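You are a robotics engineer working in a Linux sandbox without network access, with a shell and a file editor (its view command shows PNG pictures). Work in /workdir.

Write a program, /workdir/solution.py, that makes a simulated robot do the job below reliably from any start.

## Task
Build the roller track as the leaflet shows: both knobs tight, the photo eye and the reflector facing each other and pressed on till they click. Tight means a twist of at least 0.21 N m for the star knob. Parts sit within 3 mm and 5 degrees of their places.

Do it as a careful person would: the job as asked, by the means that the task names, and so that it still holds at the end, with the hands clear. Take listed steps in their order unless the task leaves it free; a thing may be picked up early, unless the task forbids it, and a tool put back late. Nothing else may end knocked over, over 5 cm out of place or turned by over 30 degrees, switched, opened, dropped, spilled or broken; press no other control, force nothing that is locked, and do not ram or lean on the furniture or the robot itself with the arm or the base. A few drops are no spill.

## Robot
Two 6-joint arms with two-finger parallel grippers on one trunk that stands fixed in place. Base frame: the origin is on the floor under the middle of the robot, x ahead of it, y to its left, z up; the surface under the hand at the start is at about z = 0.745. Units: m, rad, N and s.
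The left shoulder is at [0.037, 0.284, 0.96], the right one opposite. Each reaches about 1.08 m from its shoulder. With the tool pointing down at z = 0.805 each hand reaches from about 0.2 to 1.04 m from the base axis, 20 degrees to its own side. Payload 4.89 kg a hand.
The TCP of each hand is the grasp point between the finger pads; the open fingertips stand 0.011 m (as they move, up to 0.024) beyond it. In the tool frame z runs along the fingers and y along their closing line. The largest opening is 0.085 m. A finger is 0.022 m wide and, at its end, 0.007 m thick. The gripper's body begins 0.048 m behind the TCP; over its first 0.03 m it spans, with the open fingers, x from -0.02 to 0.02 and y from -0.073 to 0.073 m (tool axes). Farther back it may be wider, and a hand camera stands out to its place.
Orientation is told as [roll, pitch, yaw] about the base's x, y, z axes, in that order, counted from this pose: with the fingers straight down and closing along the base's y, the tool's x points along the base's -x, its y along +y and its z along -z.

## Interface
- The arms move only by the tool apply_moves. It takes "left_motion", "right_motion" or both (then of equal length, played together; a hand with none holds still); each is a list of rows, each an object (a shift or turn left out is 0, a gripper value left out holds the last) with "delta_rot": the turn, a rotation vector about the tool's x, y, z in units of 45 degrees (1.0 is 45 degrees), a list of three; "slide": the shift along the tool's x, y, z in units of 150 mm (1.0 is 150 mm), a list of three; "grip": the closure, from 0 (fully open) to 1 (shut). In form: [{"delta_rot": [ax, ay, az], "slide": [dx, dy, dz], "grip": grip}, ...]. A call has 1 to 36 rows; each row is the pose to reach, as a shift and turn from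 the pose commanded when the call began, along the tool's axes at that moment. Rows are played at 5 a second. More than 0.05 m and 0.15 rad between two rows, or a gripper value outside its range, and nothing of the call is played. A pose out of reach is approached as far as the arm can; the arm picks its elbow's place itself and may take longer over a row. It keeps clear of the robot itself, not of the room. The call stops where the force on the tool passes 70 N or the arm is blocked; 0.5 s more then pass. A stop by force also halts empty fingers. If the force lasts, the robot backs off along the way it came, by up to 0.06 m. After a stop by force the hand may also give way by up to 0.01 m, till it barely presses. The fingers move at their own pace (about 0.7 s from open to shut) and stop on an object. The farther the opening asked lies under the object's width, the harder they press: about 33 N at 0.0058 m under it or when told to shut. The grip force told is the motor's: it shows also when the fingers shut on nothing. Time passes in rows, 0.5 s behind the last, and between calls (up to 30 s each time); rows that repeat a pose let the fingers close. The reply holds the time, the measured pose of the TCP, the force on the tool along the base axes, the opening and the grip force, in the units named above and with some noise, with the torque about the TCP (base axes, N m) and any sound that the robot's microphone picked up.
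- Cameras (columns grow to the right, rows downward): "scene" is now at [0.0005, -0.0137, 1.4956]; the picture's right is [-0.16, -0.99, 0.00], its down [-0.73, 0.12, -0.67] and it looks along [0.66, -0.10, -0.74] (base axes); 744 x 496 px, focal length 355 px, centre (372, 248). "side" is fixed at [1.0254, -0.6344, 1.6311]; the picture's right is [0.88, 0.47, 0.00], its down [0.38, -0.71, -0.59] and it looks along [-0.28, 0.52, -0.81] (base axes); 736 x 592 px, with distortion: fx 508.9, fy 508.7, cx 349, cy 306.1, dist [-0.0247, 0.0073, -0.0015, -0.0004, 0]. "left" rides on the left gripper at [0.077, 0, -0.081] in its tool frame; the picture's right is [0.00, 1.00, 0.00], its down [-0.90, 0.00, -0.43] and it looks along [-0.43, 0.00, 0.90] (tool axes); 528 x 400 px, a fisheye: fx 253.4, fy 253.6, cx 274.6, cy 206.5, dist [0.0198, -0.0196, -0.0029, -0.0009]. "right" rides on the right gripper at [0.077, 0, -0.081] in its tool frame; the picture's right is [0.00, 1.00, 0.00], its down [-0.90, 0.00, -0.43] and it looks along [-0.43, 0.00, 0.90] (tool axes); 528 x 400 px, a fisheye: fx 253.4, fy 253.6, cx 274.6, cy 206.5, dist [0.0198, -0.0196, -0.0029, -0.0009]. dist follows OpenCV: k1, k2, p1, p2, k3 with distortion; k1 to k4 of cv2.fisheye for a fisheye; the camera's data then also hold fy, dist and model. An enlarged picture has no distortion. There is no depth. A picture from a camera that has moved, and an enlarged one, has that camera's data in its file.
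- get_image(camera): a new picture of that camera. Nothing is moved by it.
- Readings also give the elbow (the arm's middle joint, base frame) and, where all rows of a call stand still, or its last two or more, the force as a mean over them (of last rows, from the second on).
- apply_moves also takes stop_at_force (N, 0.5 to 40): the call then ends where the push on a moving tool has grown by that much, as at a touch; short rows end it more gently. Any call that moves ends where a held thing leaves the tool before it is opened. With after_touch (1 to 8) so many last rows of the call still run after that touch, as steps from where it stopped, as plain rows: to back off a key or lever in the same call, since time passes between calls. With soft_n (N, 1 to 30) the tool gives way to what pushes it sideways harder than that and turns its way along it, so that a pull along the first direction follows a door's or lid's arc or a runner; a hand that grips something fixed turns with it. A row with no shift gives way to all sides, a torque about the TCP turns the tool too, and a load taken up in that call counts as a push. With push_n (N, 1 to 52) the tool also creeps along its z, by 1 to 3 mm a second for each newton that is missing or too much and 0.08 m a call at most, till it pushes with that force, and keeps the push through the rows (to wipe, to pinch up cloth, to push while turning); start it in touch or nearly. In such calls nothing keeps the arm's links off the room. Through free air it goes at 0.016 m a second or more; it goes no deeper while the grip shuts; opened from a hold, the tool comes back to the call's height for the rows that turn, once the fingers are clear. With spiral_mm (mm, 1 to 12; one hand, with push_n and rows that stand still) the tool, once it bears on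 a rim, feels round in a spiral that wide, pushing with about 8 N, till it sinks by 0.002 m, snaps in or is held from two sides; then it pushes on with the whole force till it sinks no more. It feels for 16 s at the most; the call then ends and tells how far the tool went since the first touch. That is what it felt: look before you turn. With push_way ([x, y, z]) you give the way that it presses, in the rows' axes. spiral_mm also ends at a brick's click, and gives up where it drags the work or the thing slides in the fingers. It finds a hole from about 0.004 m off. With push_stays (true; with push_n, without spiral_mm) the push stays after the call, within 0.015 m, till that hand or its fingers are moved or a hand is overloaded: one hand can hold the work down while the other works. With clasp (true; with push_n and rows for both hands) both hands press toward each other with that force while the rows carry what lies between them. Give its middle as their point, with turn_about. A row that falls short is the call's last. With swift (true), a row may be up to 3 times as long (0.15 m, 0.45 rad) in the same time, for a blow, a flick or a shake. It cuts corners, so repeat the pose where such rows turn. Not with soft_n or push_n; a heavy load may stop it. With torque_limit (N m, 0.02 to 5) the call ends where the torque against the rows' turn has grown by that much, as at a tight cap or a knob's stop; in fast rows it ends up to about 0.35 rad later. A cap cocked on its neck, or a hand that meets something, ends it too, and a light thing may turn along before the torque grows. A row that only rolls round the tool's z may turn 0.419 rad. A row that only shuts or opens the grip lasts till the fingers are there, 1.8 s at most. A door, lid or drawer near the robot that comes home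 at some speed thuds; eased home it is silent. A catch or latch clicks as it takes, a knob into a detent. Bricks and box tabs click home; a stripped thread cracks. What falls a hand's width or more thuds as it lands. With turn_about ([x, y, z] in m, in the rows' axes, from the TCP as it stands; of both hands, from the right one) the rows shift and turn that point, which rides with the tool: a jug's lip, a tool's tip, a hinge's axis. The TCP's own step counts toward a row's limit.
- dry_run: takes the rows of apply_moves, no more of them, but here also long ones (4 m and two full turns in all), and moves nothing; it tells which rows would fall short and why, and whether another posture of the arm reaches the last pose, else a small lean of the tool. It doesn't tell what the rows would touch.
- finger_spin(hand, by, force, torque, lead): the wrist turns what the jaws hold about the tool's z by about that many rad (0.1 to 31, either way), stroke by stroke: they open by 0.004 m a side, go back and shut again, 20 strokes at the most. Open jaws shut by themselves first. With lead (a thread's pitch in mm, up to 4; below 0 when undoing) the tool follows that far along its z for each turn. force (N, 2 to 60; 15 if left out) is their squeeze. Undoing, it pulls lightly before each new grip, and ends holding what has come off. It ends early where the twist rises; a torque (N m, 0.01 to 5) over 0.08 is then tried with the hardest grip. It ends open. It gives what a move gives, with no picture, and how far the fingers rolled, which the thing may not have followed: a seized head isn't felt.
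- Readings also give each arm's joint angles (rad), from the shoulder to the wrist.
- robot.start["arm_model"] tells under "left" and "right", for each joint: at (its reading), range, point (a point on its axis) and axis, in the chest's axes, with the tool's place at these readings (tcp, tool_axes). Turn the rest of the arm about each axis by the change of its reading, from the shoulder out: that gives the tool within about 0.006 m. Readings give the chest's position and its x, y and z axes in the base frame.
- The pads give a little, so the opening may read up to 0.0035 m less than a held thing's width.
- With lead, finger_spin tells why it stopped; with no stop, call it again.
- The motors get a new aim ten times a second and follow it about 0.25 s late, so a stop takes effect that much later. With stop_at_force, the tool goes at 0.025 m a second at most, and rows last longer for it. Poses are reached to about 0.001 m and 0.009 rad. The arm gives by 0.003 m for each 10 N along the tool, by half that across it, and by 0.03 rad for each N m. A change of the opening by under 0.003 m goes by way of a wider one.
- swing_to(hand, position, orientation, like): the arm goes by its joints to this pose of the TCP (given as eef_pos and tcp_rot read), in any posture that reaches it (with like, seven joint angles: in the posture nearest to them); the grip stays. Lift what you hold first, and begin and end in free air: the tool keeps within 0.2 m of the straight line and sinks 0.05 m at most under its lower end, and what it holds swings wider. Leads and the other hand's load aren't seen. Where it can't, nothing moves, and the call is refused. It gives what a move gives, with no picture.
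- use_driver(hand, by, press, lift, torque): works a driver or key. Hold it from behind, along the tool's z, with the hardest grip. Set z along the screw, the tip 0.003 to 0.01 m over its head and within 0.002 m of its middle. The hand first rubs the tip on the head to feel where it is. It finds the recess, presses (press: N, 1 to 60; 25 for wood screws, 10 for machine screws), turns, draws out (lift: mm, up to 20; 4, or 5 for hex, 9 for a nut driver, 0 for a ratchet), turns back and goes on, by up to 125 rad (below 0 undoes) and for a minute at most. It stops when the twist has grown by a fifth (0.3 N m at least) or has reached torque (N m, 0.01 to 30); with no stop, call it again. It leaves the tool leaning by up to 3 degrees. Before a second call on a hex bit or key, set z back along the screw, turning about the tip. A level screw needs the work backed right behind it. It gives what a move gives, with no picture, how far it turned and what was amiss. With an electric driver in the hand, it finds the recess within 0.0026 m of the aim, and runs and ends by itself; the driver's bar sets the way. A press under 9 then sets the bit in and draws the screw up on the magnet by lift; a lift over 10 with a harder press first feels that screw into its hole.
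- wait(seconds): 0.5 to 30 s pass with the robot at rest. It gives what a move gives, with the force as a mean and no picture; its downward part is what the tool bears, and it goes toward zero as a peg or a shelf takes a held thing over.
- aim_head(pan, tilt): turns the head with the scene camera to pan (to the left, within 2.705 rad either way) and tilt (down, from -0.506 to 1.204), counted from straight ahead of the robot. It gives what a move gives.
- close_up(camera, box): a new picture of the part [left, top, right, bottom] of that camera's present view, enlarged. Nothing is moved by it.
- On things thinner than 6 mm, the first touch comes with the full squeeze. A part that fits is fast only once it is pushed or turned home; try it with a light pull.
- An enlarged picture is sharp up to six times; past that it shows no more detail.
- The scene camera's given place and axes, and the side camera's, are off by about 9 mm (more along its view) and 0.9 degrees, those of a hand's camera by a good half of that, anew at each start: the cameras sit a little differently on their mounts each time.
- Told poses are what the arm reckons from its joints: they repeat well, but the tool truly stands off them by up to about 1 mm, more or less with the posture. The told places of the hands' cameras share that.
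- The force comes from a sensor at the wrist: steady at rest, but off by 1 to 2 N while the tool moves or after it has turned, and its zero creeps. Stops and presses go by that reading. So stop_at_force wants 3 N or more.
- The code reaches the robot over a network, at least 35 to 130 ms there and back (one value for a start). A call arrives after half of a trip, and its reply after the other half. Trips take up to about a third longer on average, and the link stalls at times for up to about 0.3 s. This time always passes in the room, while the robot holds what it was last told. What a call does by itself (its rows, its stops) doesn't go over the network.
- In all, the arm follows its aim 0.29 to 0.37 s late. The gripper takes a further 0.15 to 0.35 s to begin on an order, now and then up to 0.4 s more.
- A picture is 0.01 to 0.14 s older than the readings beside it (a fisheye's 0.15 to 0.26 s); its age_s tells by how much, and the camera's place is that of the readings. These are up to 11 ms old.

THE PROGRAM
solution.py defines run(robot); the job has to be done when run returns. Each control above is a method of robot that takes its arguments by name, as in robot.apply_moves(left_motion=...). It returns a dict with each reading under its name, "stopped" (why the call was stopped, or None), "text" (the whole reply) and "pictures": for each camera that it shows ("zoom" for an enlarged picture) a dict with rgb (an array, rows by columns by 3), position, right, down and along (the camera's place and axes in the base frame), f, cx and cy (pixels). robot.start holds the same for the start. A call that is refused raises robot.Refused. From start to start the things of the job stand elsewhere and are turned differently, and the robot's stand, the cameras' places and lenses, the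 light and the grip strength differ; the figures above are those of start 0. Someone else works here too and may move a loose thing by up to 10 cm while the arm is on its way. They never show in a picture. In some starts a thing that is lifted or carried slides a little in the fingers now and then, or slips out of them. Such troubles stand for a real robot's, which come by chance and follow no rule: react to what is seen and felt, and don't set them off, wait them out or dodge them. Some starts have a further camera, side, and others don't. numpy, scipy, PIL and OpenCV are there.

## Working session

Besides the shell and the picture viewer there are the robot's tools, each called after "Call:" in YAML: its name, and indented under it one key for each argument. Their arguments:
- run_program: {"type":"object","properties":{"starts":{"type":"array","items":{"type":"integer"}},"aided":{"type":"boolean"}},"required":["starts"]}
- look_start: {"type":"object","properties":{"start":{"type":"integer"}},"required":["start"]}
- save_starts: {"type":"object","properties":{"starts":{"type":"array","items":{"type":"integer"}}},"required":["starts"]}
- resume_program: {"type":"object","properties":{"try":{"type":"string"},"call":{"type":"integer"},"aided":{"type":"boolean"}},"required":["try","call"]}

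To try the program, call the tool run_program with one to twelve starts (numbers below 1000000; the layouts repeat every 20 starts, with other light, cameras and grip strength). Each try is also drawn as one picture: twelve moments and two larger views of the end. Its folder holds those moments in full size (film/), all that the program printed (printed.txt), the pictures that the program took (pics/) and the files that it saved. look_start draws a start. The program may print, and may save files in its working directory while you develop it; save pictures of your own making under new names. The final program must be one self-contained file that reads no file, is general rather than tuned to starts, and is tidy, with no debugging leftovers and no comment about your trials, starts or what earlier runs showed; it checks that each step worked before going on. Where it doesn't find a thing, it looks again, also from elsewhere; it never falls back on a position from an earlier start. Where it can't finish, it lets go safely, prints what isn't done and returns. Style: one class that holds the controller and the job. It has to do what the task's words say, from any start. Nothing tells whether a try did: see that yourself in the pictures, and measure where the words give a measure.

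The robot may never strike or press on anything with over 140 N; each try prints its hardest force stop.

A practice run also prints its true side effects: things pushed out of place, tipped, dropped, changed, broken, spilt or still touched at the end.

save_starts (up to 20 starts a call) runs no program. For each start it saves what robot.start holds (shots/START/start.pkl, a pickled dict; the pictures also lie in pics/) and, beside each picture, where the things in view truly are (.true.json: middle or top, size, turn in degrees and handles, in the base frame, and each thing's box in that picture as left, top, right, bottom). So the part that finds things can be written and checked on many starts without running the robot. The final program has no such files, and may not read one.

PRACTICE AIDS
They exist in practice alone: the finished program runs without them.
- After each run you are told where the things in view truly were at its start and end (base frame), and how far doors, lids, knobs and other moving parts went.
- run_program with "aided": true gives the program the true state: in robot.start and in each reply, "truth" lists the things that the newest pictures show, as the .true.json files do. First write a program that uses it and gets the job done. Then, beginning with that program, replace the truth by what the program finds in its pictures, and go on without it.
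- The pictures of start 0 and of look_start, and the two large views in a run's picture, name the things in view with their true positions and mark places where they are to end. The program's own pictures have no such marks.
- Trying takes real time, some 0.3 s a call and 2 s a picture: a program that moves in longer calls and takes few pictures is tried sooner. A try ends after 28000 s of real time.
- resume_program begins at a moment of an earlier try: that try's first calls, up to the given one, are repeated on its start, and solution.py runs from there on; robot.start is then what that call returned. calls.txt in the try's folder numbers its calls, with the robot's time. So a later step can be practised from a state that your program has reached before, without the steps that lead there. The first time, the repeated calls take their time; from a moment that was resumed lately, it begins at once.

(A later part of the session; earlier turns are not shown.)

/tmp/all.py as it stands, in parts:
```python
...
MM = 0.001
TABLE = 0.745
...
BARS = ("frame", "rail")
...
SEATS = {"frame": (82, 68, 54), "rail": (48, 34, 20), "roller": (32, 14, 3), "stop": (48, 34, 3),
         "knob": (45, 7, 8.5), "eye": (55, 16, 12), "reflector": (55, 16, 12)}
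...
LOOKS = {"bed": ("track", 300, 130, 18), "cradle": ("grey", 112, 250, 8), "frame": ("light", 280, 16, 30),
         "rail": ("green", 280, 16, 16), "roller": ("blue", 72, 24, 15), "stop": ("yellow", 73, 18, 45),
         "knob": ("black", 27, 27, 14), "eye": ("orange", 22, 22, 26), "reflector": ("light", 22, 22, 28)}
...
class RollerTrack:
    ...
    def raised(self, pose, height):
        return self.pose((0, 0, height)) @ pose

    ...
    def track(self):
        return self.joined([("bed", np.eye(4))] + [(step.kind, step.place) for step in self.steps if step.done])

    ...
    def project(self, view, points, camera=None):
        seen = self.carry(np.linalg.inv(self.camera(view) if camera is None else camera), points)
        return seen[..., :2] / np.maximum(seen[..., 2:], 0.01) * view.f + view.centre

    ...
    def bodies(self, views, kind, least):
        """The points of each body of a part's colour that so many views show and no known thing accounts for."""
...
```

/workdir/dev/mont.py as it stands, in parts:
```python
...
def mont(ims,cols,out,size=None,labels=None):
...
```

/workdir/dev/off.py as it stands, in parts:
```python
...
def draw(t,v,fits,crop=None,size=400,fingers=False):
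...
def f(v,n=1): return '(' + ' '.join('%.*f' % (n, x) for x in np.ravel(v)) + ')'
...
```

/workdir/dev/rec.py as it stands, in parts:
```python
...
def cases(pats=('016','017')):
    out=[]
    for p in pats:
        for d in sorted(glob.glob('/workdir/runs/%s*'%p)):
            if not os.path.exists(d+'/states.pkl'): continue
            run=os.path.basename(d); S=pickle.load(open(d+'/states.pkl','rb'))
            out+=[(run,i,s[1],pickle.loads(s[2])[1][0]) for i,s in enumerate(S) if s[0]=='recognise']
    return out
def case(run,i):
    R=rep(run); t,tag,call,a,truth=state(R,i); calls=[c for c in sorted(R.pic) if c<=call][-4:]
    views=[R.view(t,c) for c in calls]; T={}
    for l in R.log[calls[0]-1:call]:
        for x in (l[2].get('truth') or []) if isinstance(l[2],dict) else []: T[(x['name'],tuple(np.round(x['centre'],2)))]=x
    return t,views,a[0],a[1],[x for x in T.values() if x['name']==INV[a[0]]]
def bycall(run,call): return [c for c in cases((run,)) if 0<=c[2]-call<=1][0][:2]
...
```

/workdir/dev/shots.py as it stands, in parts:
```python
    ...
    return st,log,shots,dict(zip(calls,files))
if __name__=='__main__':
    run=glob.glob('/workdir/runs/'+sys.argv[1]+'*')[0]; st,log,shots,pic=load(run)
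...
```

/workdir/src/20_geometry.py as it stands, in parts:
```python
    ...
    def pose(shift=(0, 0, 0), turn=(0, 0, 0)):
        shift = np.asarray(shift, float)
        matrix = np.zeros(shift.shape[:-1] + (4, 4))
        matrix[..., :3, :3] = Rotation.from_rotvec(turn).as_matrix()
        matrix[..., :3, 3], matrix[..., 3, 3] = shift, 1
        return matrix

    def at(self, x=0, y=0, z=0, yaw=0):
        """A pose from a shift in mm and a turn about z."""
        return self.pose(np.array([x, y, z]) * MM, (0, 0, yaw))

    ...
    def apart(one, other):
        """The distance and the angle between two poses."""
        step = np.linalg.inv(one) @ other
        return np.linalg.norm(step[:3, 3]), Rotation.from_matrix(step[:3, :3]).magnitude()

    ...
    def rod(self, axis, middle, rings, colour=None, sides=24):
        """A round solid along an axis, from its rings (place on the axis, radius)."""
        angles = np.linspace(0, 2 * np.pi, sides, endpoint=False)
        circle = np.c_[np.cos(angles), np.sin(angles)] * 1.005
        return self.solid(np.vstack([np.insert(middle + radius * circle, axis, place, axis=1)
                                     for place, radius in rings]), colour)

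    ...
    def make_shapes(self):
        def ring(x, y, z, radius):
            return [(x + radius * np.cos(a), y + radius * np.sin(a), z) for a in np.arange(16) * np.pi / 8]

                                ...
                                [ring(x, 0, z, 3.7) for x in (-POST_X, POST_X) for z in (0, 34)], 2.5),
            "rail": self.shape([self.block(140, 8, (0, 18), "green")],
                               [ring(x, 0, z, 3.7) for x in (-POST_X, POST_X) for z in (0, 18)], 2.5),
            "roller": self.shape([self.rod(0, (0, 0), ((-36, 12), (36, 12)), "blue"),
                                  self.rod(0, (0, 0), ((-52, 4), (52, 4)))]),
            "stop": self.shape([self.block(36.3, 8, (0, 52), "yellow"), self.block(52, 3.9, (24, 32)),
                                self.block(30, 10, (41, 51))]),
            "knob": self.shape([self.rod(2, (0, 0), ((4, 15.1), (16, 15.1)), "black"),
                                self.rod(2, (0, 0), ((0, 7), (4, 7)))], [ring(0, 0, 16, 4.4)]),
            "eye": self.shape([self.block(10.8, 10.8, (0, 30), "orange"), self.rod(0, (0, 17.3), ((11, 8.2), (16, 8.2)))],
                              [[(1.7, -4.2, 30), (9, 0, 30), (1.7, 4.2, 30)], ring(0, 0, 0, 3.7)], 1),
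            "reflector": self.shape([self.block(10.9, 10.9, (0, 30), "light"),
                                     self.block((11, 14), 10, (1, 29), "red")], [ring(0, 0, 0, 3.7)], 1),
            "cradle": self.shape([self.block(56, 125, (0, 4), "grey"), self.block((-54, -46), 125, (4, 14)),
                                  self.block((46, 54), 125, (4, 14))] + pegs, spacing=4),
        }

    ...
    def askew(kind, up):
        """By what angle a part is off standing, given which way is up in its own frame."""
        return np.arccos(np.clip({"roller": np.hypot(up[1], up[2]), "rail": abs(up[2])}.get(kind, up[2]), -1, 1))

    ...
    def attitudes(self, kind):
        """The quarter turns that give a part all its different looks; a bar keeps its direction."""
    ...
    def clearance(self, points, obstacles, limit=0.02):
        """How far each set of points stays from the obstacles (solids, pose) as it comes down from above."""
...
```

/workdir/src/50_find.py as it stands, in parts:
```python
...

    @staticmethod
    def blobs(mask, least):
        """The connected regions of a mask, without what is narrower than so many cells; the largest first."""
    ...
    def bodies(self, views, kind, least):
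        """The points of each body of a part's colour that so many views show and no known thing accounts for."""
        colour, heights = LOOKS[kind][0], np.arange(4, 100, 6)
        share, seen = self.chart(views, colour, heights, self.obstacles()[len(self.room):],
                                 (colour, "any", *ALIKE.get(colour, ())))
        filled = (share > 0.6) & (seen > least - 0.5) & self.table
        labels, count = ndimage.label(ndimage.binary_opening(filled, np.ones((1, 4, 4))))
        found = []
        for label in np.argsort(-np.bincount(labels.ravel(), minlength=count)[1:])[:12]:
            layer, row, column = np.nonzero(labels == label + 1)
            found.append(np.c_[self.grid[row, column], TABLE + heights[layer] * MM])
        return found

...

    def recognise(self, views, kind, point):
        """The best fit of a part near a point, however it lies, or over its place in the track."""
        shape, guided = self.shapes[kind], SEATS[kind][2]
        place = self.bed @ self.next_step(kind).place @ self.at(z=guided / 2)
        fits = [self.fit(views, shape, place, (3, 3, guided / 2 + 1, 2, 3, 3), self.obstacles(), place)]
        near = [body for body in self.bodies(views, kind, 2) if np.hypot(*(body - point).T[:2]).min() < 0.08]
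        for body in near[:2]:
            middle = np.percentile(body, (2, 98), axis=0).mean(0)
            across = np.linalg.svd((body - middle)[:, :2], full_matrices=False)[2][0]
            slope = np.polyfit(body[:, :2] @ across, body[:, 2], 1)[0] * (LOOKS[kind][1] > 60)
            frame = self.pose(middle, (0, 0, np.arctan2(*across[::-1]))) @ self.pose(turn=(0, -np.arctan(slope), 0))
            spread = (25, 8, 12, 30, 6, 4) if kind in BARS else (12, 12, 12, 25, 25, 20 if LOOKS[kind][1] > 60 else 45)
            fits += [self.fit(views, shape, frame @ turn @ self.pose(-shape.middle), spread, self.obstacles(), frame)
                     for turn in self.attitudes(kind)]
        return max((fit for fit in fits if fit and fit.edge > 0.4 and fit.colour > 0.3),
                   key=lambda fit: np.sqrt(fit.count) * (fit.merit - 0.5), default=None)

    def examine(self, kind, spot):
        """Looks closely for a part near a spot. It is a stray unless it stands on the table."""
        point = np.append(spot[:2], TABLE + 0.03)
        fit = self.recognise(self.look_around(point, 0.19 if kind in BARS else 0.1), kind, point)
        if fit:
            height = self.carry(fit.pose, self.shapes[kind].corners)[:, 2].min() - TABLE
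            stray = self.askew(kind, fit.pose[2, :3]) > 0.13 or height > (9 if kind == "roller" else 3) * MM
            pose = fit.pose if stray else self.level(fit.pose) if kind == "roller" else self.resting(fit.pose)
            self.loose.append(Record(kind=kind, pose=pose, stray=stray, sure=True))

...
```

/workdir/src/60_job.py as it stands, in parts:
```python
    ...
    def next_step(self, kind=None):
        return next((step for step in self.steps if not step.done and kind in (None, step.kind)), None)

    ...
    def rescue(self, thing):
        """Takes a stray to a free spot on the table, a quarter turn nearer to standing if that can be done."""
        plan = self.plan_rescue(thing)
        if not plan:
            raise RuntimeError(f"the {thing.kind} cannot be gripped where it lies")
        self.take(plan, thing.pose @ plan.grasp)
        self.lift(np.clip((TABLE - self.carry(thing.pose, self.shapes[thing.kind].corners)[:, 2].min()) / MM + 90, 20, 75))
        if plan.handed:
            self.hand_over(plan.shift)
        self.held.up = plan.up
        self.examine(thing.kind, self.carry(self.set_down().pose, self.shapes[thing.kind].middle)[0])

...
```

View /tmp/m.png

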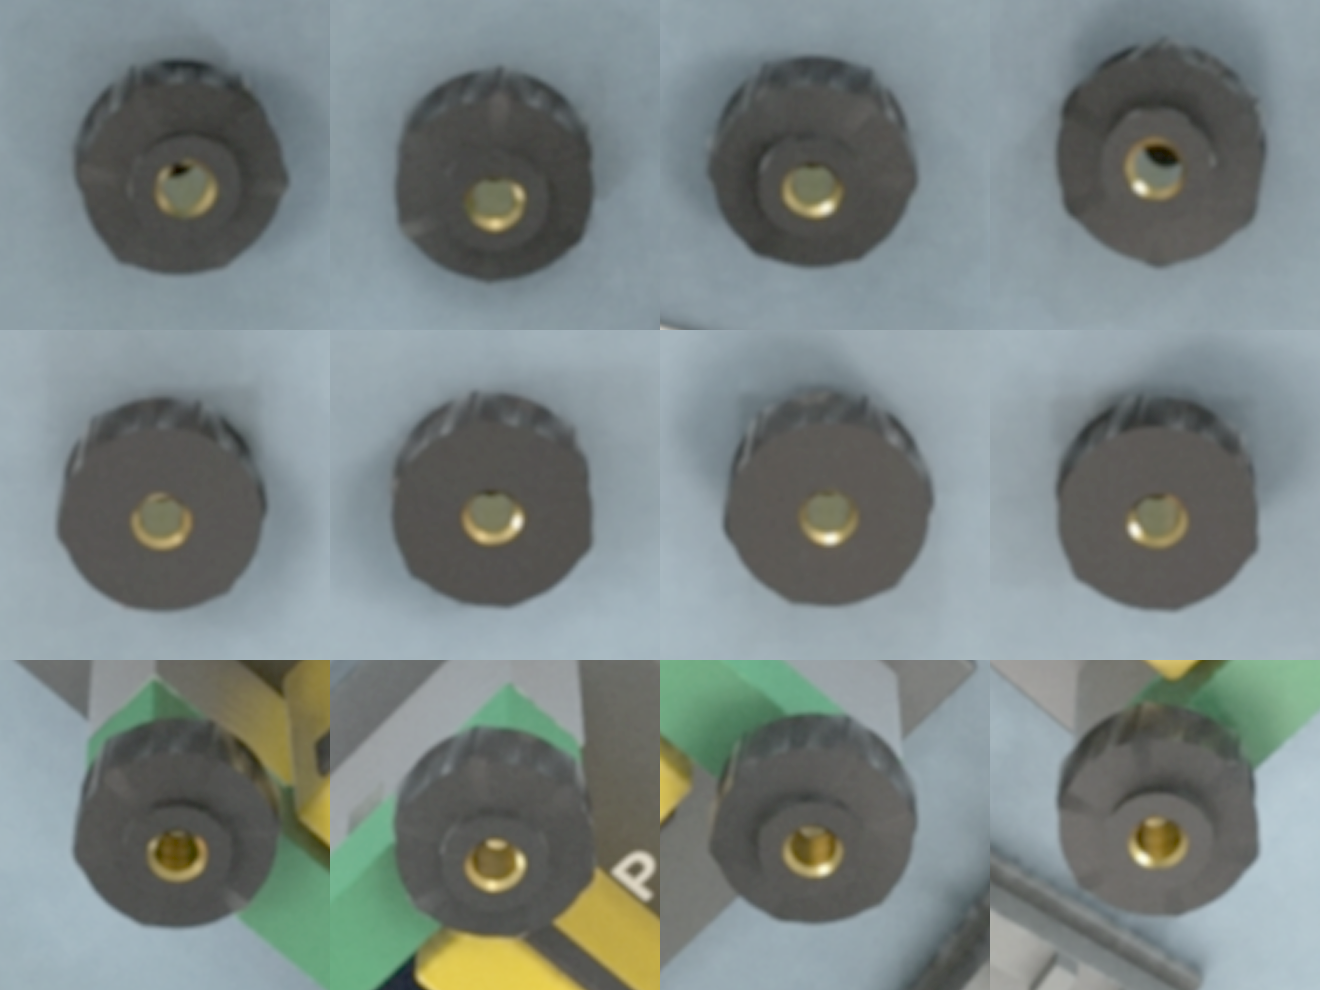

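```bash
cd /workdir; cat > /tmp/f1.py <<'EOF'
exec(open('/workdir/dev/rec.py').read())
ims=[]
for run,call in (('017_start63',87),('017_start63',182),('017_start63',360)):
    t,views,kind,point,T=case(*bycall(run,call))
    B=[b for b in t.bodies(views,kind,2) if np.hypot(*(b-point).T[:2]).min()<0.08]
    print(run,call,f(point*1000),[(x['centre'],x['yaw'],x.get('tilt')) for x in T],[(len(b),f(np.percentile(b,(2,98),axis=0).T*1000,0)) for b in B])
    for v in views[:2]:
        im=v.tone.clip(0,255).astype(np.uint8).copy()
        for b,c in zip(B,[(255,0,0),(255,255,0),(255,0,255),(0,255,0)]*3):
            for u in t.project(v,b[::3]).round().astype(int): cv2.circle(im,tuple(map(int,u)),0,c)
        ims+=[cv2.resize(im,(400,400),interpolation=cv2.INTER_AREA),cv2.resize(np.dstack([v.colours[c] for c in ('light','grey','table')])*255,(400,400)).astype(np.uint8)]
mont(ims,4,'/tmp/m.png')
EOF
python3 /tmp/f1.py
```

```text
017_start63 87 (534.5 -64.6 775.0) [([0.474, -0.008, 0.78], 91.0, 0), ([0.541, -0.069, 0.78], 67.0, 0)] [(7707, '(500 590 -156 52 773 839)'), (925, '(512 528 15 60 749 791)'), (272, '(514 522 -22 16 749 767)'), (261, '(514 530 -74 -54 749 773)'), (194, '(514 530 -88 -66 821 839)')]
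017_start63 182 (390.0 -90.0 775.0) [([0.474, -0.008, 0.78], 91.0, 0), ([0.39, -0.048, 0.762], -90.0, 0)] [(2754, '(382 398 -184 -70 749 791)'), (1890, '(382 398 -22 56 755 791)'), (957, '(382 398 -64 -26 755 791)')]
017_start63 360 (430.1 -74.6 775.0) [([0.481, -0.008, 0.78], 94.0, 0), ([0.432, -0.071, 0.753], 92.0, 90)] [(20619, '(414 448 -202 58 749 821)'), (232, '(428 445 -50 -24 821 839)'), (181, '(430 444 -83 -58 827 839)'), (128, '(434 444 -116 -92 833 839)'), (64, '(434 444 -140 -124 833 839)'), (28, '(472 480 -72 -62 839 839)')]
```

View /tmp/m.png

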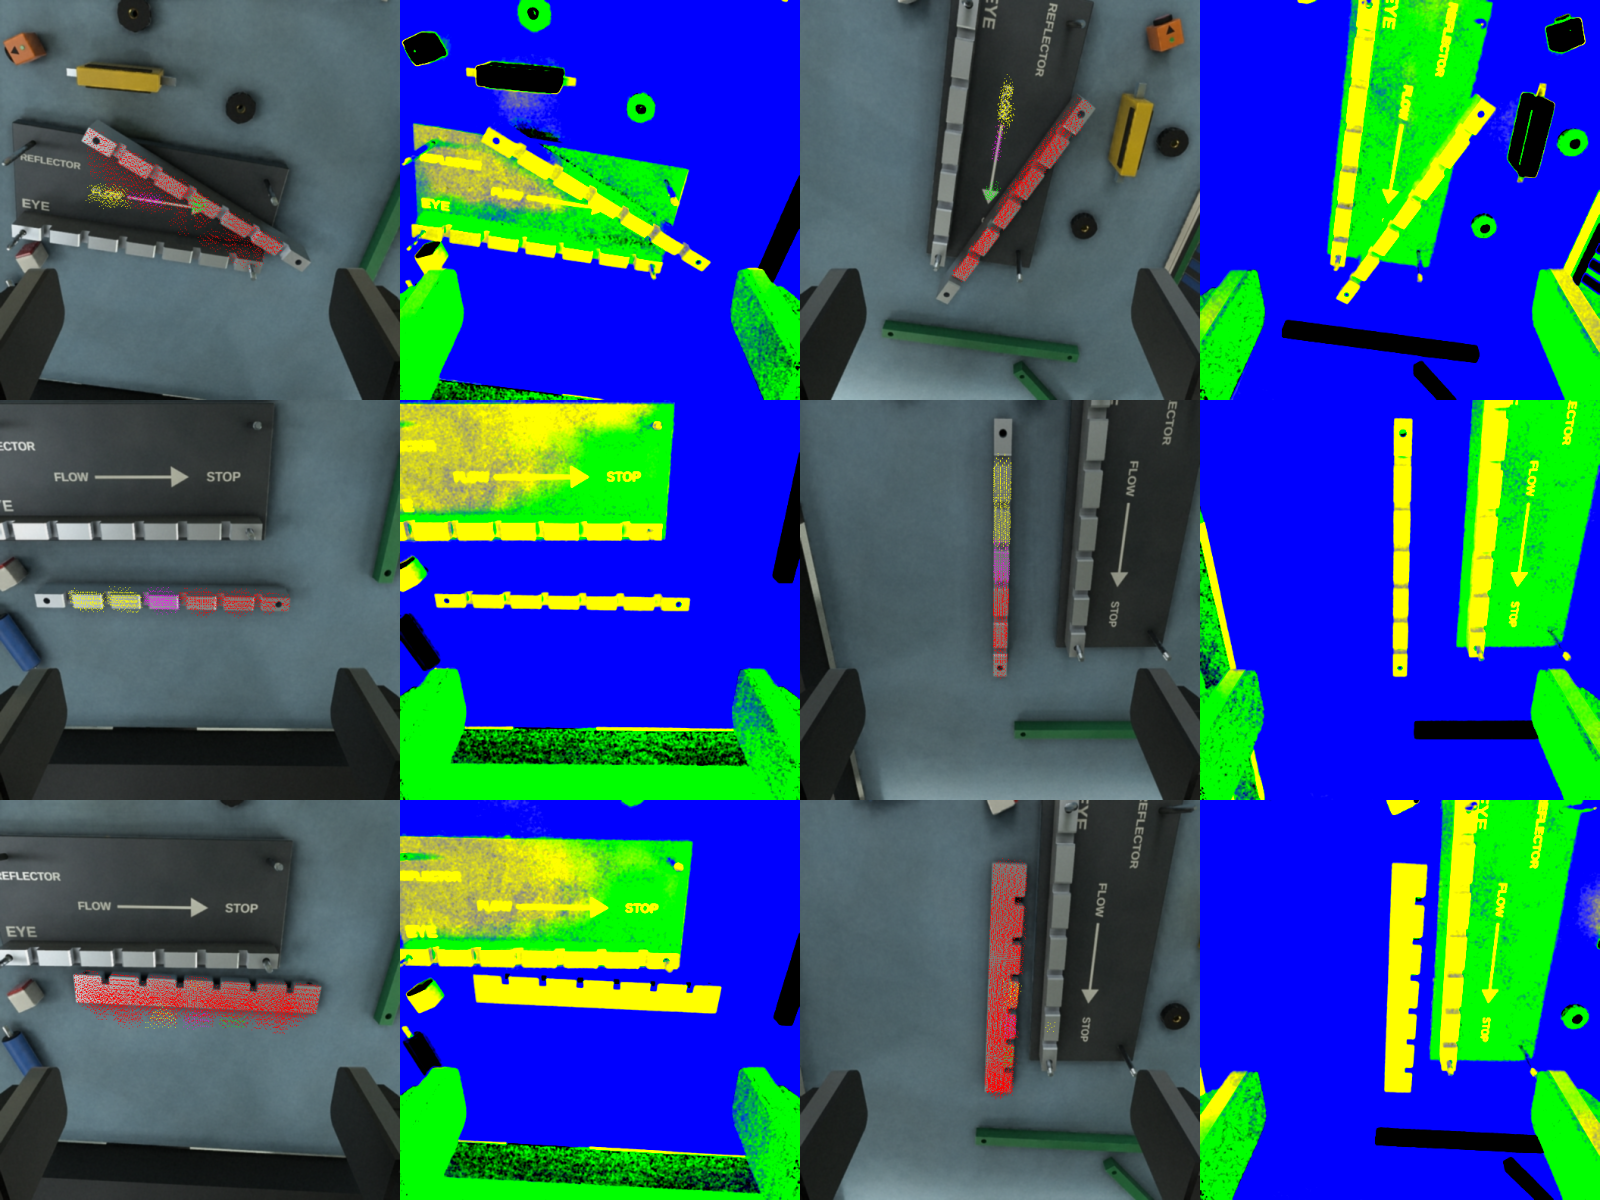

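```bash
cd /workdir; cp -r src dev/src_017; python3 - <<'EOF'
import re
p='src/20_geometry.py'; s=open(p).read()
s=s.replace('''self.rod(2, (0, 0), ((0, 7), (4, 7)))], [ring(0, 0, 16, 4.4)]),''','''self.rod(2, (0, 0), ((0, 7.5), (4, 7.5)))], [ring(0, 0, z, 4.4) for z in (0, 16)], 1),''')
s=s.replace('''    @staticmethod
    def carry(pose, points):''','''    def lowest(self, kind, pose):
        """How high over the table a part's lowest point is."""
        return self.carry(pose, self.shapes[kind].corners)[:, 2].min() - TABLE

    @staticmethod
    def carry(pose, points):''')
open(p,'w').write(s)
p='src/50_find.py'; s=open(p).read()
a=s.index('    def recognise('); b=s.index('    def examine(')
s=s[:a]+'''    def evidence(self, kind, fit):
        """How much speaks for a fit of a part; nothing if it would lie inside the table or another thing."""
        if not fit:
            return 0
        points = self.carry(fit.pose, self.shapes[kind].edges[::3, :1])
        gaps = np.minimum(self.clearance(points, self.obstacles()), points[:, 0, 2] - TABLE)
        return np.sqrt(fit.count) * (fit.merit - 0.5) * (np.mean(gaps < -3 * MM) < 0.1)

    def recognise(self, views, kind, point):
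        """The best fit of a part near a point, however it lies, or over its place in the track."""
        shape, guided, obstacles = self.shapes[kind], SEATS[kind][2], self.obstacles()
        place = self.bed @ self.next_step(kind).place @ self.at(z=guided / 2)
        fits = [self.fit(views, shape, place, (3, 3, guided / 2 + 1, 2, 3, 3), obstacles, place)]
        near = [body for body in self.bodies(views, kind, 2) if np.hypot(*(body - point).T[:2]).min() < 0.08]
        spread = (22, 8, 12, 30, 6, 4) if kind in BARS else (12, 12, 12, 25, 25, 20 if LOOKS[kind][1] > 60 else 45)
        for body, turn in product(near[:2], self.attitudes(kind)):
            middle = np.percentile(body, (2, 98), axis=0).mean(0)
            across = np.linalg.svd((body - middle)[:, :2], full_matrices=False)[2][0]
            slope = np.polyfit(body[:, :2] @ across, body[:, 2], 1)[0] * (LOOKS[kind][1] > 60)
            flat, lying = self.pose(middle, (0, 0, np.arctan2(*across[::-1]))), turn @ self.pose(-shape.middle)
            frame = flat @ self.pose(turn=(0, -np.arctan(slope), 0))
            fits.append(self.fit(views, shape, frame @ lying, spread, obstacles, frame))
            for floor in (0, BED_TOP) if kind in BARS else ():
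                guess = self.raised(flat @ lying, floor * MM - self.lowest(kind, flat @ lying))
                fits.append(self.fit(views, shape, guess, (22, 12, 2, 2, 1, 8), obstacles, flat))
        fits = sorted(filter(None, fits), key=lambda fit: -self.evidence(kind, fit))
        for fit, shift in product(fits[:2], (-126, -84, -42, 42, 84, 126)) if kind in BARS else ():
            fits.append(self.fit(views, shape, fit.pose @ self.at(shift), (22, 2, 3, 4, 1.5, 1), obstacles, fit.pose))
        self.fits = fits
        best = max(fits, key=lambda fit: self.evidence(kind, fit), default=None)
        return best if self.evidence(kind, best) > 5 and best.edge > 0.4 and best.colour > 0.3 else None

'''+s[b:]
s=s.replace('''            height = self.carry(fit.pose, self.shapes[kind].corners)[:, 2].min() - TABLE
''','''            height = self.lowest(kind, fit.pose)
''')
s=s.replace('''        labels, count = ndimage.label(ndimage.binary_opening(filled, np.ones((1, 4, 4))))
''','''        filled = ndimage.binary_opening(filled, np.ones((1, 4, 4)))
        labels, count = ndimage.label(ndimage.binary_dilation(filled, np.ones((1, 3, 3)), 3) if kind in BARS else filled)
        labels *= filled
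''')
open(p,'w').write(s)
p='src/60_job.py'; s=open(p).read()
s=s.replace('''np.clip((TABLE - self.carry(thing.pose, self.shapes[thing.kind].corners)[:, 2].min()) / MM + 90, 20, 75)''','''np.clip(90 - self.lowest(thing.kind, thing.pose) / MM, 20, 75)''')
open(p,'w').write(s)
EOF
cat > dev/recb.py <<'EOF'
"""recb.py kinds part nparts [runs] : bench of recognise -> one line a case"""
exec(open('/workdir/dev/rec.py').read())
def line(t,kind,fit,T):
    if not fit: return '-'
    c=t.carry(fit.pose,t.shapes[kind].middle)[0]; x=min(T,key=lambda x:np.linalg.norm(x['centre']-c),default=None)
    e=np.linalg.norm(x['centre']-c)*1000 if x else 999; tilt=np.degrees(np.arccos(fit.pose[2,2].clip(-1,1)))
    return 'err%4.0f tilt%4.0f/%s ev%5.1f e%.2f c%.2f m%.2f n%d low%.1f'%(e,tilt,x and x.get('tilt'),t.evidence(kind,fit),fit.edge,fit.colour,fit.merit,fit.count,t.lowest(kind,fit.pose)*1000)
if __name__=='__main__':
    C=[c for c in cases(tuple(sys.argv[4].split(',')) if len(sys.argv)>4 else ('016','017')) if c[3] in sys.argv[1].split(',')]
    for run,i,call,kind in C[int(sys.argv[2])::int(sys.argv[3])]:
        t,views,kind,point,T=case(run,i); t0=time.time(); r=t.recognise(views,kind,point)
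        near=min([np.hypot(*(x['centre']-point)[:2]) for x in T if all(np.linalg.norm(x['centre']-t.carry(o.pose,t.shapes[o.kind].middle)[0])>.015 for o in t.loose+[Record(kind=s.kind,pose=t.bed@s.place) for s in t.steps if s.done])] or [.999])*1000
        F=sorted(filter(None,getattr(t,'fits',[r])),key=lambda x:-t.evidence(kind,x))
        other=[x for x in F if t.apart(x.pose,F[0].pose)[0]>.008 and (t.askew(kind,x.pose[2,:3])>1)!=(t.askew(kind,F[0].pose[2,:3])>1) or np.linalg.norm(t.carry(x.pose,t.shapes[kind].middle)-t.carry(F[0].pose,t.shapes[kind].middle))>.015]
        print(run[1:3]+run[-3:].replace('t',' '),'%4d'%call,kind[:5],'near%4.0f'%near,'OK ' if r else 'no ',line(t,kind,F[0] if F else None,T),'| 2nd %.1f'%(t.evidence(kind,other[0]) if other else 0),'%.0fs'%(time.time()-t0),flush=True)
EOF
export OMP_NUM_THREADS=1; (python3 dev/recb.py frame,rail 0 2 > /tmp/r0.txt & python3 dev/recb.py frame,rail 1 2 > /tmp/r1.txt; wait); sort /tmp/r0.txt /tmp/r1.txt
```

```text
16 55  197 rail near   1 OK  err   1 tilt   0/0 ev 30.2 e0.68 c1.00 m1.26 n1576 low-0.2 | 2nd 17.4 14s
16 58  249 rail near   1 OK  err   1 tilt   0/0 ev 21.9 e0.63 c1.00 m1.05 n1576 low-0.9 | 2nd 14.1 14s
17 60   83 frame near   6 OK  err   1 tilt   0/0 ev 33.6 e0.75 c0.98 m1.23 n2104 low18.3 | 2nd 28.7 22s
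17 60  111 frame near  42 OK  err   1 tilt   1/0 ev 31.0 e0.67 c0.96 m1.12 n2466 low0.0 | 2nd 24.9 23s
17 60  797 rail near   1 OK  err   1 tilt  90/90 ev 28.5 e0.69 c0.99 m1.21 n1602 low-0.3 | 2nd 16.9 18s
17 60  881 rail near   0 OK  err   1 tilt   0/180 ev 30.2 e0.72 c0.98 m1.26 n1602 low0.1 | 2nd 18.3 14s
17 61   78 frame near   4 OK  err   1 tilt   0/0 ev 46.5 e0.78 c0.96 m1.43 n2485 low18.7 | 2nd 32.1 26s
17 61  101 frame near  42 OK  err   1 tilt   0/0 ev 36.6 e0.69 c0.99 m1.24 n2468 low0.5 | 2nd 26.7 36s
17 61  160 frame near   0 OK  err   1 tilt   0/0 ev 45.3 e0.74 c0.99 m1.41 n2484 low0.7 | 2nd 33.1 26s
17 62  369 rail near   4 OK  err   1 tilt   1/0 ev 32.3 e0.72 c0.98 m1.34 n1480 low52.0 | 2nd 26.2 17s
17 63   88 frame near   8 OK  err   1 tilt   0/0 ev 37.2 e0.70 c0.96 m1.25 n2486 low17.5 | 2nd 27.6 33s
17 63   97 frame near   4 OK  err   1 tilt   0/0 ev 41.2 e0.72 c0.95 m1.33 n2484 low17.2 | 2nd 25.6 36s
17 63  106 frame near  29 OK  err   1 tilt   0/0 ev 39.0 e0.72 c0.96 m1.32 n2256 low17.4 | 2nd 25.9 36s
17 63  115 frame near 265 no  err  52 tilt   1/0 ev -4.1 e0.20 c0.38 m0.34 n633 low23.1 | 2nd -7.8 8s
17 63  126 frame near 342 no  err 386 tilt  24/0 ev -0.0 e0.23 c0.44 m0.33 n988 low-9.4 | 2nd -0.0 26s
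17 63  135 frame near 365 no  - | 2nd 0.0 1s
17 63  164 frame near   6 OK  err   1 tilt   0/0 ev 37.2 e0.72 c0.96 m1.30 n2147 low17.2 | 2nd 27.0 39s
17 63  183 frame near  42 OK  err   1 tilt   1/0 ev 39.0 e0.73 c0.95 m1.28 n2487 low-0.8 | 2nd 31.1 31s
17 63  233 frame near  37 no  err  66 tilt   0/17 ev -0.0 e0.21 c0.47 m0.37 n1936 low-0.3 | 2nd -0.0 36s
17 63  252 frame near  43 OK  err   1 tilt   0/0 ev 39.0 e0.69 c0.96 m1.29 n2465 low-0.7 | 2nd 28.9 26s
17 63  290 frame near  62 no  err   9 tilt 154/56 ev 12.1 e0.39 c0.85 m0.78 n1850 low0.9 | 2nd 11.4 38s
17 63  326 frame near  34 OK  err  41 tilt  58/56 ev 22.6 e0.60 c0.70 m0.99 n2095 low0.1 | 2nd 18.4 44s
17 63  361 frame near   4 OK  err   1 tilt  90/90 ev 35.5 e0.75 c1.00 m1.32 n1891 low-0.7 | 2nd 23.9 38s
17 63  394 frame near  75 OK  err   1 tilt  90/90 ev 38.1 e0.74 c1.00 m1.35 n1997 low-0.3 | 2nd 28.2 37s
17 64  248 rail near   1 OK  err   1 tilt   3/3 ev 37.4 e0.78 c0.99 m1.48 n1467 low55.1 | 2nd 28.9 14s
17 64  267 rail near   1 OK  err   1 tilt   0/0 ev 37.4 e0.73 c1.00 m1.44 n1589 low-0.7 | 2nd 23.3 16s
17 64  322 rail near  12 OK  err   1 tilt   4/3 ev 37.6 e0.78 c0.98 m1.46 n1550 low55.1 | 2nd 28.4 18s
17 64  341 rail near   0 OK  err   1 tilt   0/0 ev 36.2 e0.73 c0.99 m1.41 n1589 low-0.6 | 2nd 23.1 14s
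17 65   92 frame near   3 OK  err   1 tilt  90/90 ev 35.6 e0.77 c1.00 m1.29 n2008 low17.3 | 2nd 23.1 24s
17 65  127 frame near   1 OK  err   1 tilt   0/0 ev 38.7 e0.69 c0.98 m1.28 n2488 low-0.2 | 2nd 28.3 26s
17 65  422 rail near   4 OK  err   1 tilt  21/21 ev 31.1 e0.71 c0.96 m1.28 n1580 low0.1 | 2nd 19.1 14s
17 65  443 rail near   1 OK  err   1 tilt   0/0 ev 35.4 e0.74 c0.98 m1.38 n1602 low-1.0 | 2nd 19.5 15s
17 65  483 rail near   2 OK  err   1 tilt  91/90 ev 27.7 e0.67 c0.99 m1.19 n1602 low-1.1 | 2nd 14.8 13s
17 65  514 rail near 999 OK  err 999 tilt   1/None ev 33.4 e0.71 c0.98 m1.34 n1602 low-1.5 | 2nd 20.3 14s
17 67   74 frame near   8 OK  err   0 tilt   0/0 ev 34.9 e0.75 c0.96 m1.20 n2483 low18.0 | 2nd 27.8 30s
17 67   92 frame near   1 OK  err   1 tilt   1/0 ev 31.3 e0.65 c0.99 m1.13 n2471 low0.4 | 2nd 23.3 25s
17 67  349 rail near   0 OK  err   1 tilt   2/0 ev 31.2 e0.72 c1.00 m1.28 n1589 low-0.3 | 2nd 23.5 13s
```

```bash
cd /workdir; cat > /tmp/f2.py <<'EOF'
exec(open('/workdir/dev/rec.py').read()); exec(open('/workdir/dev/recb.py').read().split('\n',2)[2].split("if __name__")[0])
ims=[]
for run,call in [('017_start63',int(c)) for c in sys.argv[1:]]:
    t,views,kind,point,T=case(*bycall(run,call))
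    B=[b for b in t.bodies(views,kind,2) if np.hypot(*(b-point).T[:2]).min()<0.08]
    print(run,call,f(point*1000),[(x['centre'],x['yaw'],x.get('tilt')) for x in T],[(len(b),f(np.percentile(b,(2,98),axis=0).T*1000,0)) for b in B[:3]])
    r=t.recognise(views,kind,point); F=sorted(filter(None,t.fits),key=lambda x:-x.merit)
    for x in F[:4]: print('   ',line(t,kind,x,T))
    for v in views:
        im=draw(t,v,F[:1]); 
        for b,c in zip(B[:2],[(0,255,255),(255,255,0)]):
            for u in (t.project(v,b[::9])*400/528).round().astype(int): cv2.circle(im,tuple(map(int,u)),0,c)
        ims.append(im)
mont(ims,4,'/tmp/m.png')
EOF
python3 /tmp/f2.py 232 289 325
```

```text
017_start63 232 (562.3 -3.5 775.0) [([0.474, -0.008, 0.78], 91.0, 0), ([0.565, 0.033, 0.821], 91.0, 17)] [(10029, '(514 574 -94 122 749 839)'), (741, '(488 506 28 78 815 839)'), (288, '(514 530 -73 -54 749 779)')]
    err  78 tilt 179/17 ev -0.0 e0.31 c0.42 m0.47 n1154 low-3.4
    err  44 tilt 179/17 ev -2.1 e0.27 c0.60 m0.45 n1835 low17.8
    err  68 tilt 180/17 ev -0.0 e0.29 c0.46 m0.45 n1106 low-1.3
    err  47 tilt   2/17 ev -2.6 e0.25 c0.64 m0.45 n2452 low33.7
017_start63 289 (470.0 -12.6 775.0) [([0.481, -0.008, 0.78], 94.0, 0), ([0.448, -0.071, 0.761], 94.0, 56)] [(16441, '(428 466 -206 60 749 827)'), (157, '(524 538 -70 -54 755 773)'), (83, '(518 528 26 44 761 773)')]
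    err   9 tilt 154/56 ev 12.1 e0.39 c0.85 m0.78 n1850 low0.9
    err  21 tilt 154/56 ev 11.4 e0.39 c0.76 m0.77 n1773 low1.0
    err   7 tilt 154/56 ev 11.3 e0.40 c0.82 m0.76 n1833 low1.1
    err  10 tilt  88/56 ev 10.5 e0.46 c0.77 m0.75 n1736 low-2.7
017_start63 325 (470.2 -45.0 775.0) [([0.481, -0.008, 0.78], 94.0, 0), ([0.448, -0.071, 0.761], 94.0, 56)] [(14489, '(426 472 -204 60 749 827)'), (2077, '(512 538 -70 72 749 797)'), (135, '(528 540 -126 -92 755 767)')]
    err  41 tilt  58/56 ev 22.6 e0.60 c0.70 m0.99 n2095 low0.1
    err  10 tilt  88/56 ev 17.8 e0.54 c0.80 m0.93 n1732 low-2.7
    err  43 tilt  58/56 ev 18.4 e0.55 c0.72 m0.90 n2079 low0.2
    err   4 tilt  68/56 ev 18.1 e0.58 c0.80 m0.89 n2109 low4.5
```

View /tmp/m.png

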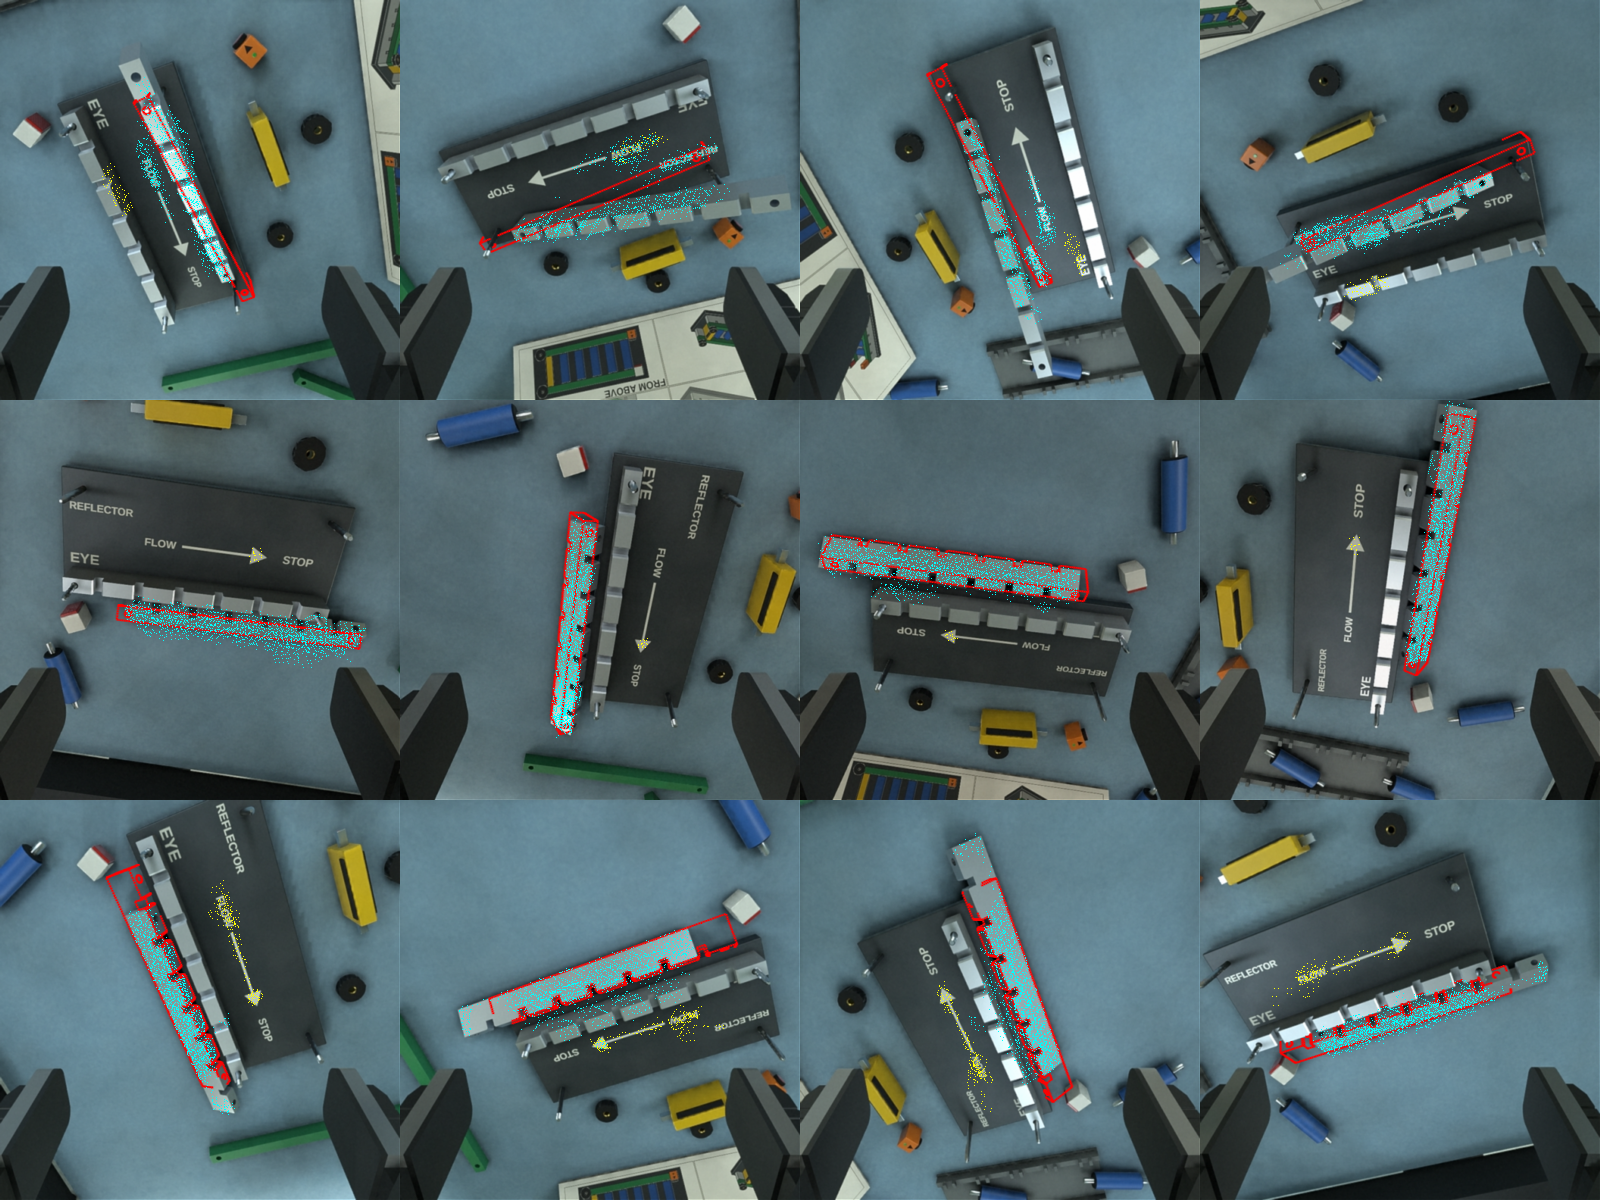

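```bash
cd /workdir; python3 - <<'EOF'
p='src/50_find.py'; s=open(p).read()
a=s.index('    def recognise('); b=s.index('    def examine(')
s=s[:a]+'''    def lay(self, body, kind):
        """A level frame along a body of points, and its slope; of a bar only the points near its axis count."""
        for _ in range(5 if kind in BARS else 1):
            middle = np.percentile(body, (2, 98), axis=0).mean(0)
            along, across = np.linalg.svd((body - body.mean(0))[:, :2], full_matrices=False)[2]
            off = np.abs((body - np.median(body, axis=0))[:, :2] @ across)
            body = body[off <= max(np.percentile(off, 85), 0.012)]
        slope = np.polyfit(body[:, :2] @ along, body[:, 2], 1)[0] * (LOOKS[kind][1] > 60)
        return self.pose(middle, (0, 0, np.arctan2(*along[::-1]))), np.arctan(slope)

    def recognise(self, views, kind, point):
        """The best fit of a part near a point, however it lies, or over its place in the track."""
        shape, guided, obstacles = self.shapes[kind], SEATS[kind][2], self.obstacles()
        place = self.bed @ self.next_step(kind).place @ self.at(z=guided / 2)
        fits = [self.fit(views, shape, place, (3, 3, guided / 2 + 1, 2, 3, 3), obstacles, place)]
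        near = [body for body in self.bodies(views, kind, 2) if np.hypot(*(body - point).T[:2]).min() < 0.08]
        spread = (22, 8, 12, 40, 6, 4) if kind in BARS else (12, 12, 12, 25, 25, 20 if LOOKS[kind][1] > 60 else 45)
        for (flat, slope), turn in product([self.lay(body, kind) for body in near[:2]], self.attitudes(kind)):
            frame, lying = flat @ self.pose(turn=(0, -slope, 0)), turn @ self.pose(-shape.middle)
            fits.append(self.fit(views, shape, frame @ lying, spread, obstacles, frame))
            for floor in (0, BED_TOP) if kind in BARS else ():
                guess = self.raised(flat @ lying, floor * MM - self.lowest(kind, flat @ lying))
                fits.append(self.fit(views, shape, guess, (22, 12, 2, 2, 1, 8), obstacles, flat))
        best, last = max(fits, key=lambda fit: self.evidence(kind, fit)), 0
        while kind in BARS and self.evidence(kind, best) > last + 1:
            last, middle = self.evidence(kind, best), best.pose @ self.pose(shape.middle)
            guesses = [middle @ self.at(shift) for shift in (-84, -42, 42, 84)]
            guesses += [middle @ self.pose(turn=(roll, 0, 0)) for roll in np.arange(1, 8) * np.pi / 4]
            fits += [self.fit(views, shape, guess @ self.pose(-shape.middle), (22, 6, 6, 20, 3, 3), obstacles, guess)
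                     for guess in guesses]
            best = max(fits, key=lambda fit: self.evidence(kind, fit))
        self.fits = fits
        return best if self.evidence(kind, best) > 5 and best.edge > 0.4 and best.colour > 0.3 else None

'''+s[b:]
s=s.replace('np.arange(4, 100, 6)','np.arange(4, 130 if kind in BARS else 100, 6)')
open(p,'w').write(s)
EOF
export OMP_NUM_THREADS=1; (python3 dev/recb.py frame 0 2 > /tmp/r0.txt & python3 dev/recb.py frame 1 2 > /tmp/r1.txt; wait); sort /tmp/r0.txt /tmp/r1.txt | cut -c1-130
```

```text
17 60   83 frame near   6 OK  err   1 tilt   0/0 ev 35.8 e0.76 c0.98 m1.23 n2428 low18.4 | 2nd 28.7 20s
17 60  111 frame near  42 OK  err   1 tilt   1/0 ev 31.0 e0.67 c0.96 m1.12 n2466 low0.0 | 2nd 25.1 22s
17 61   78 frame near   4 OK  err   1 tilt   0/0 ev 46.5 e0.78 c0.96 m1.43 n2485 low18.7 | 2nd 32.2 24s
17 61  101 frame near  42 OK  err   1 tilt   0/0 ev 36.4 e0.69 c0.99 m1.23 n2469 low0.5 | 2nd 26.7 36s
17 61  160 frame near   0 OK  err   1 tilt   0/0 ev 45.3 e0.74 c0.99 m1.41 n2468 low0.7 | 2nd 33.2 24s
17 63   88 frame near   8 OK  err   1 tilt   0/0 ev 35.1 e0.70 c0.96 m1.25 n2164 low17.4 | 2nd 26.8 37s
17 63   97 frame near   4 OK  err   1 tilt   0/0 ev 39.9 e0.73 c0.95 m1.33 n2322 low17.2 | 2nd 27.6 36s
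17 63  106 frame near  29 OK  err   1 tilt   0/0 ev 37.9 e0.72 c0.96 m1.32 n2135 low17.4 | 2nd 25.9 41s
17 63  115 frame near 265 no  err  65 tilt   1/0 ev -9.1 e0.13 c0.40 m0.26 n1404 low22.4 | 2nd 0.0 3s
17 63  126 frame near 342 no  err 384 tilt  27/0 ev -0.0 e0.16 c0.56 m0.31 n992 low7.6 | 2nd -0.0 12s
17 63  135 frame near 365 no  - | 2nd 0.0 1s
17 63  164 frame near   6 OK  err   1 tilt   0/0 ev 40.7 e0.72 c0.96 m1.32 n2483 low17.2 | 2nd 28.8 36s
17 63  183 frame near  42 OK  err   1 tilt   1/0 ev 37.8 e0.73 c0.95 m1.28 n2320 low-0.8 | 2nd 28.3 26s
17 63  233 frame near  37 OK  err   1 tilt  17/17 ev 40.2 e0.74 c0.96 m1.36 n2183 low17.9 | 2nd 31.2 39s
17 63  252 frame near  43 OK  err   1 tilt   0/0 ev 39.0 e0.69 c0.96 m1.29 n2465 low-0.7 | 2nd 28.9 25s
17 63  290 frame near  62 OK  err   0 tilt  57/56 ev 37.1 e0.74 c0.84 m1.31 n2089 low-0.4 | 2nd 27.2 49s
17 63  326 frame near  34 OK  err   1 tilt  57/56 ev 38.2 e0.73 c0.80 m1.31 n2229 low-0.3 | 2nd 27.9 34s
17 63  361 frame near   4 OK  err   1 tilt  90/90 ev 35.5 e0.75 c1.00 m1.32 n1889 low-0.7 | 2nd 23.9 40s
17 63  394 frame near  75 OK  err   1 tilt  90/90 ev 38.4 e0.73 c1.00 m1.35 n2022 low-0.3 | 2nd 28.1 36s
17 65   92 frame near   3 OK  err   1 tilt  90/90 ev 34.9 e0.77 c1.00 m1.29 n1954 low17.4 | 2nd 22.4 24s
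17 65  127 frame near   1 OK  err   1 tilt   0/0 ev 38.8 e0.69 c0.98 m1.28 n2488 low-0.2 | 2nd 28.3 33s
17 67   74 frame near   8 OK  err   0 tilt   0/0 ev 35.0 e0.75 c0.97 m1.20 n2483 low18.0 | 2nd 27.8 32s
17 67   92 frame near   1 OK  err   1 tilt   1/0 ev 31.2 e0.65 c0.99 m1.13 n2471 low0.4 | 2nd 23.4 28s
```

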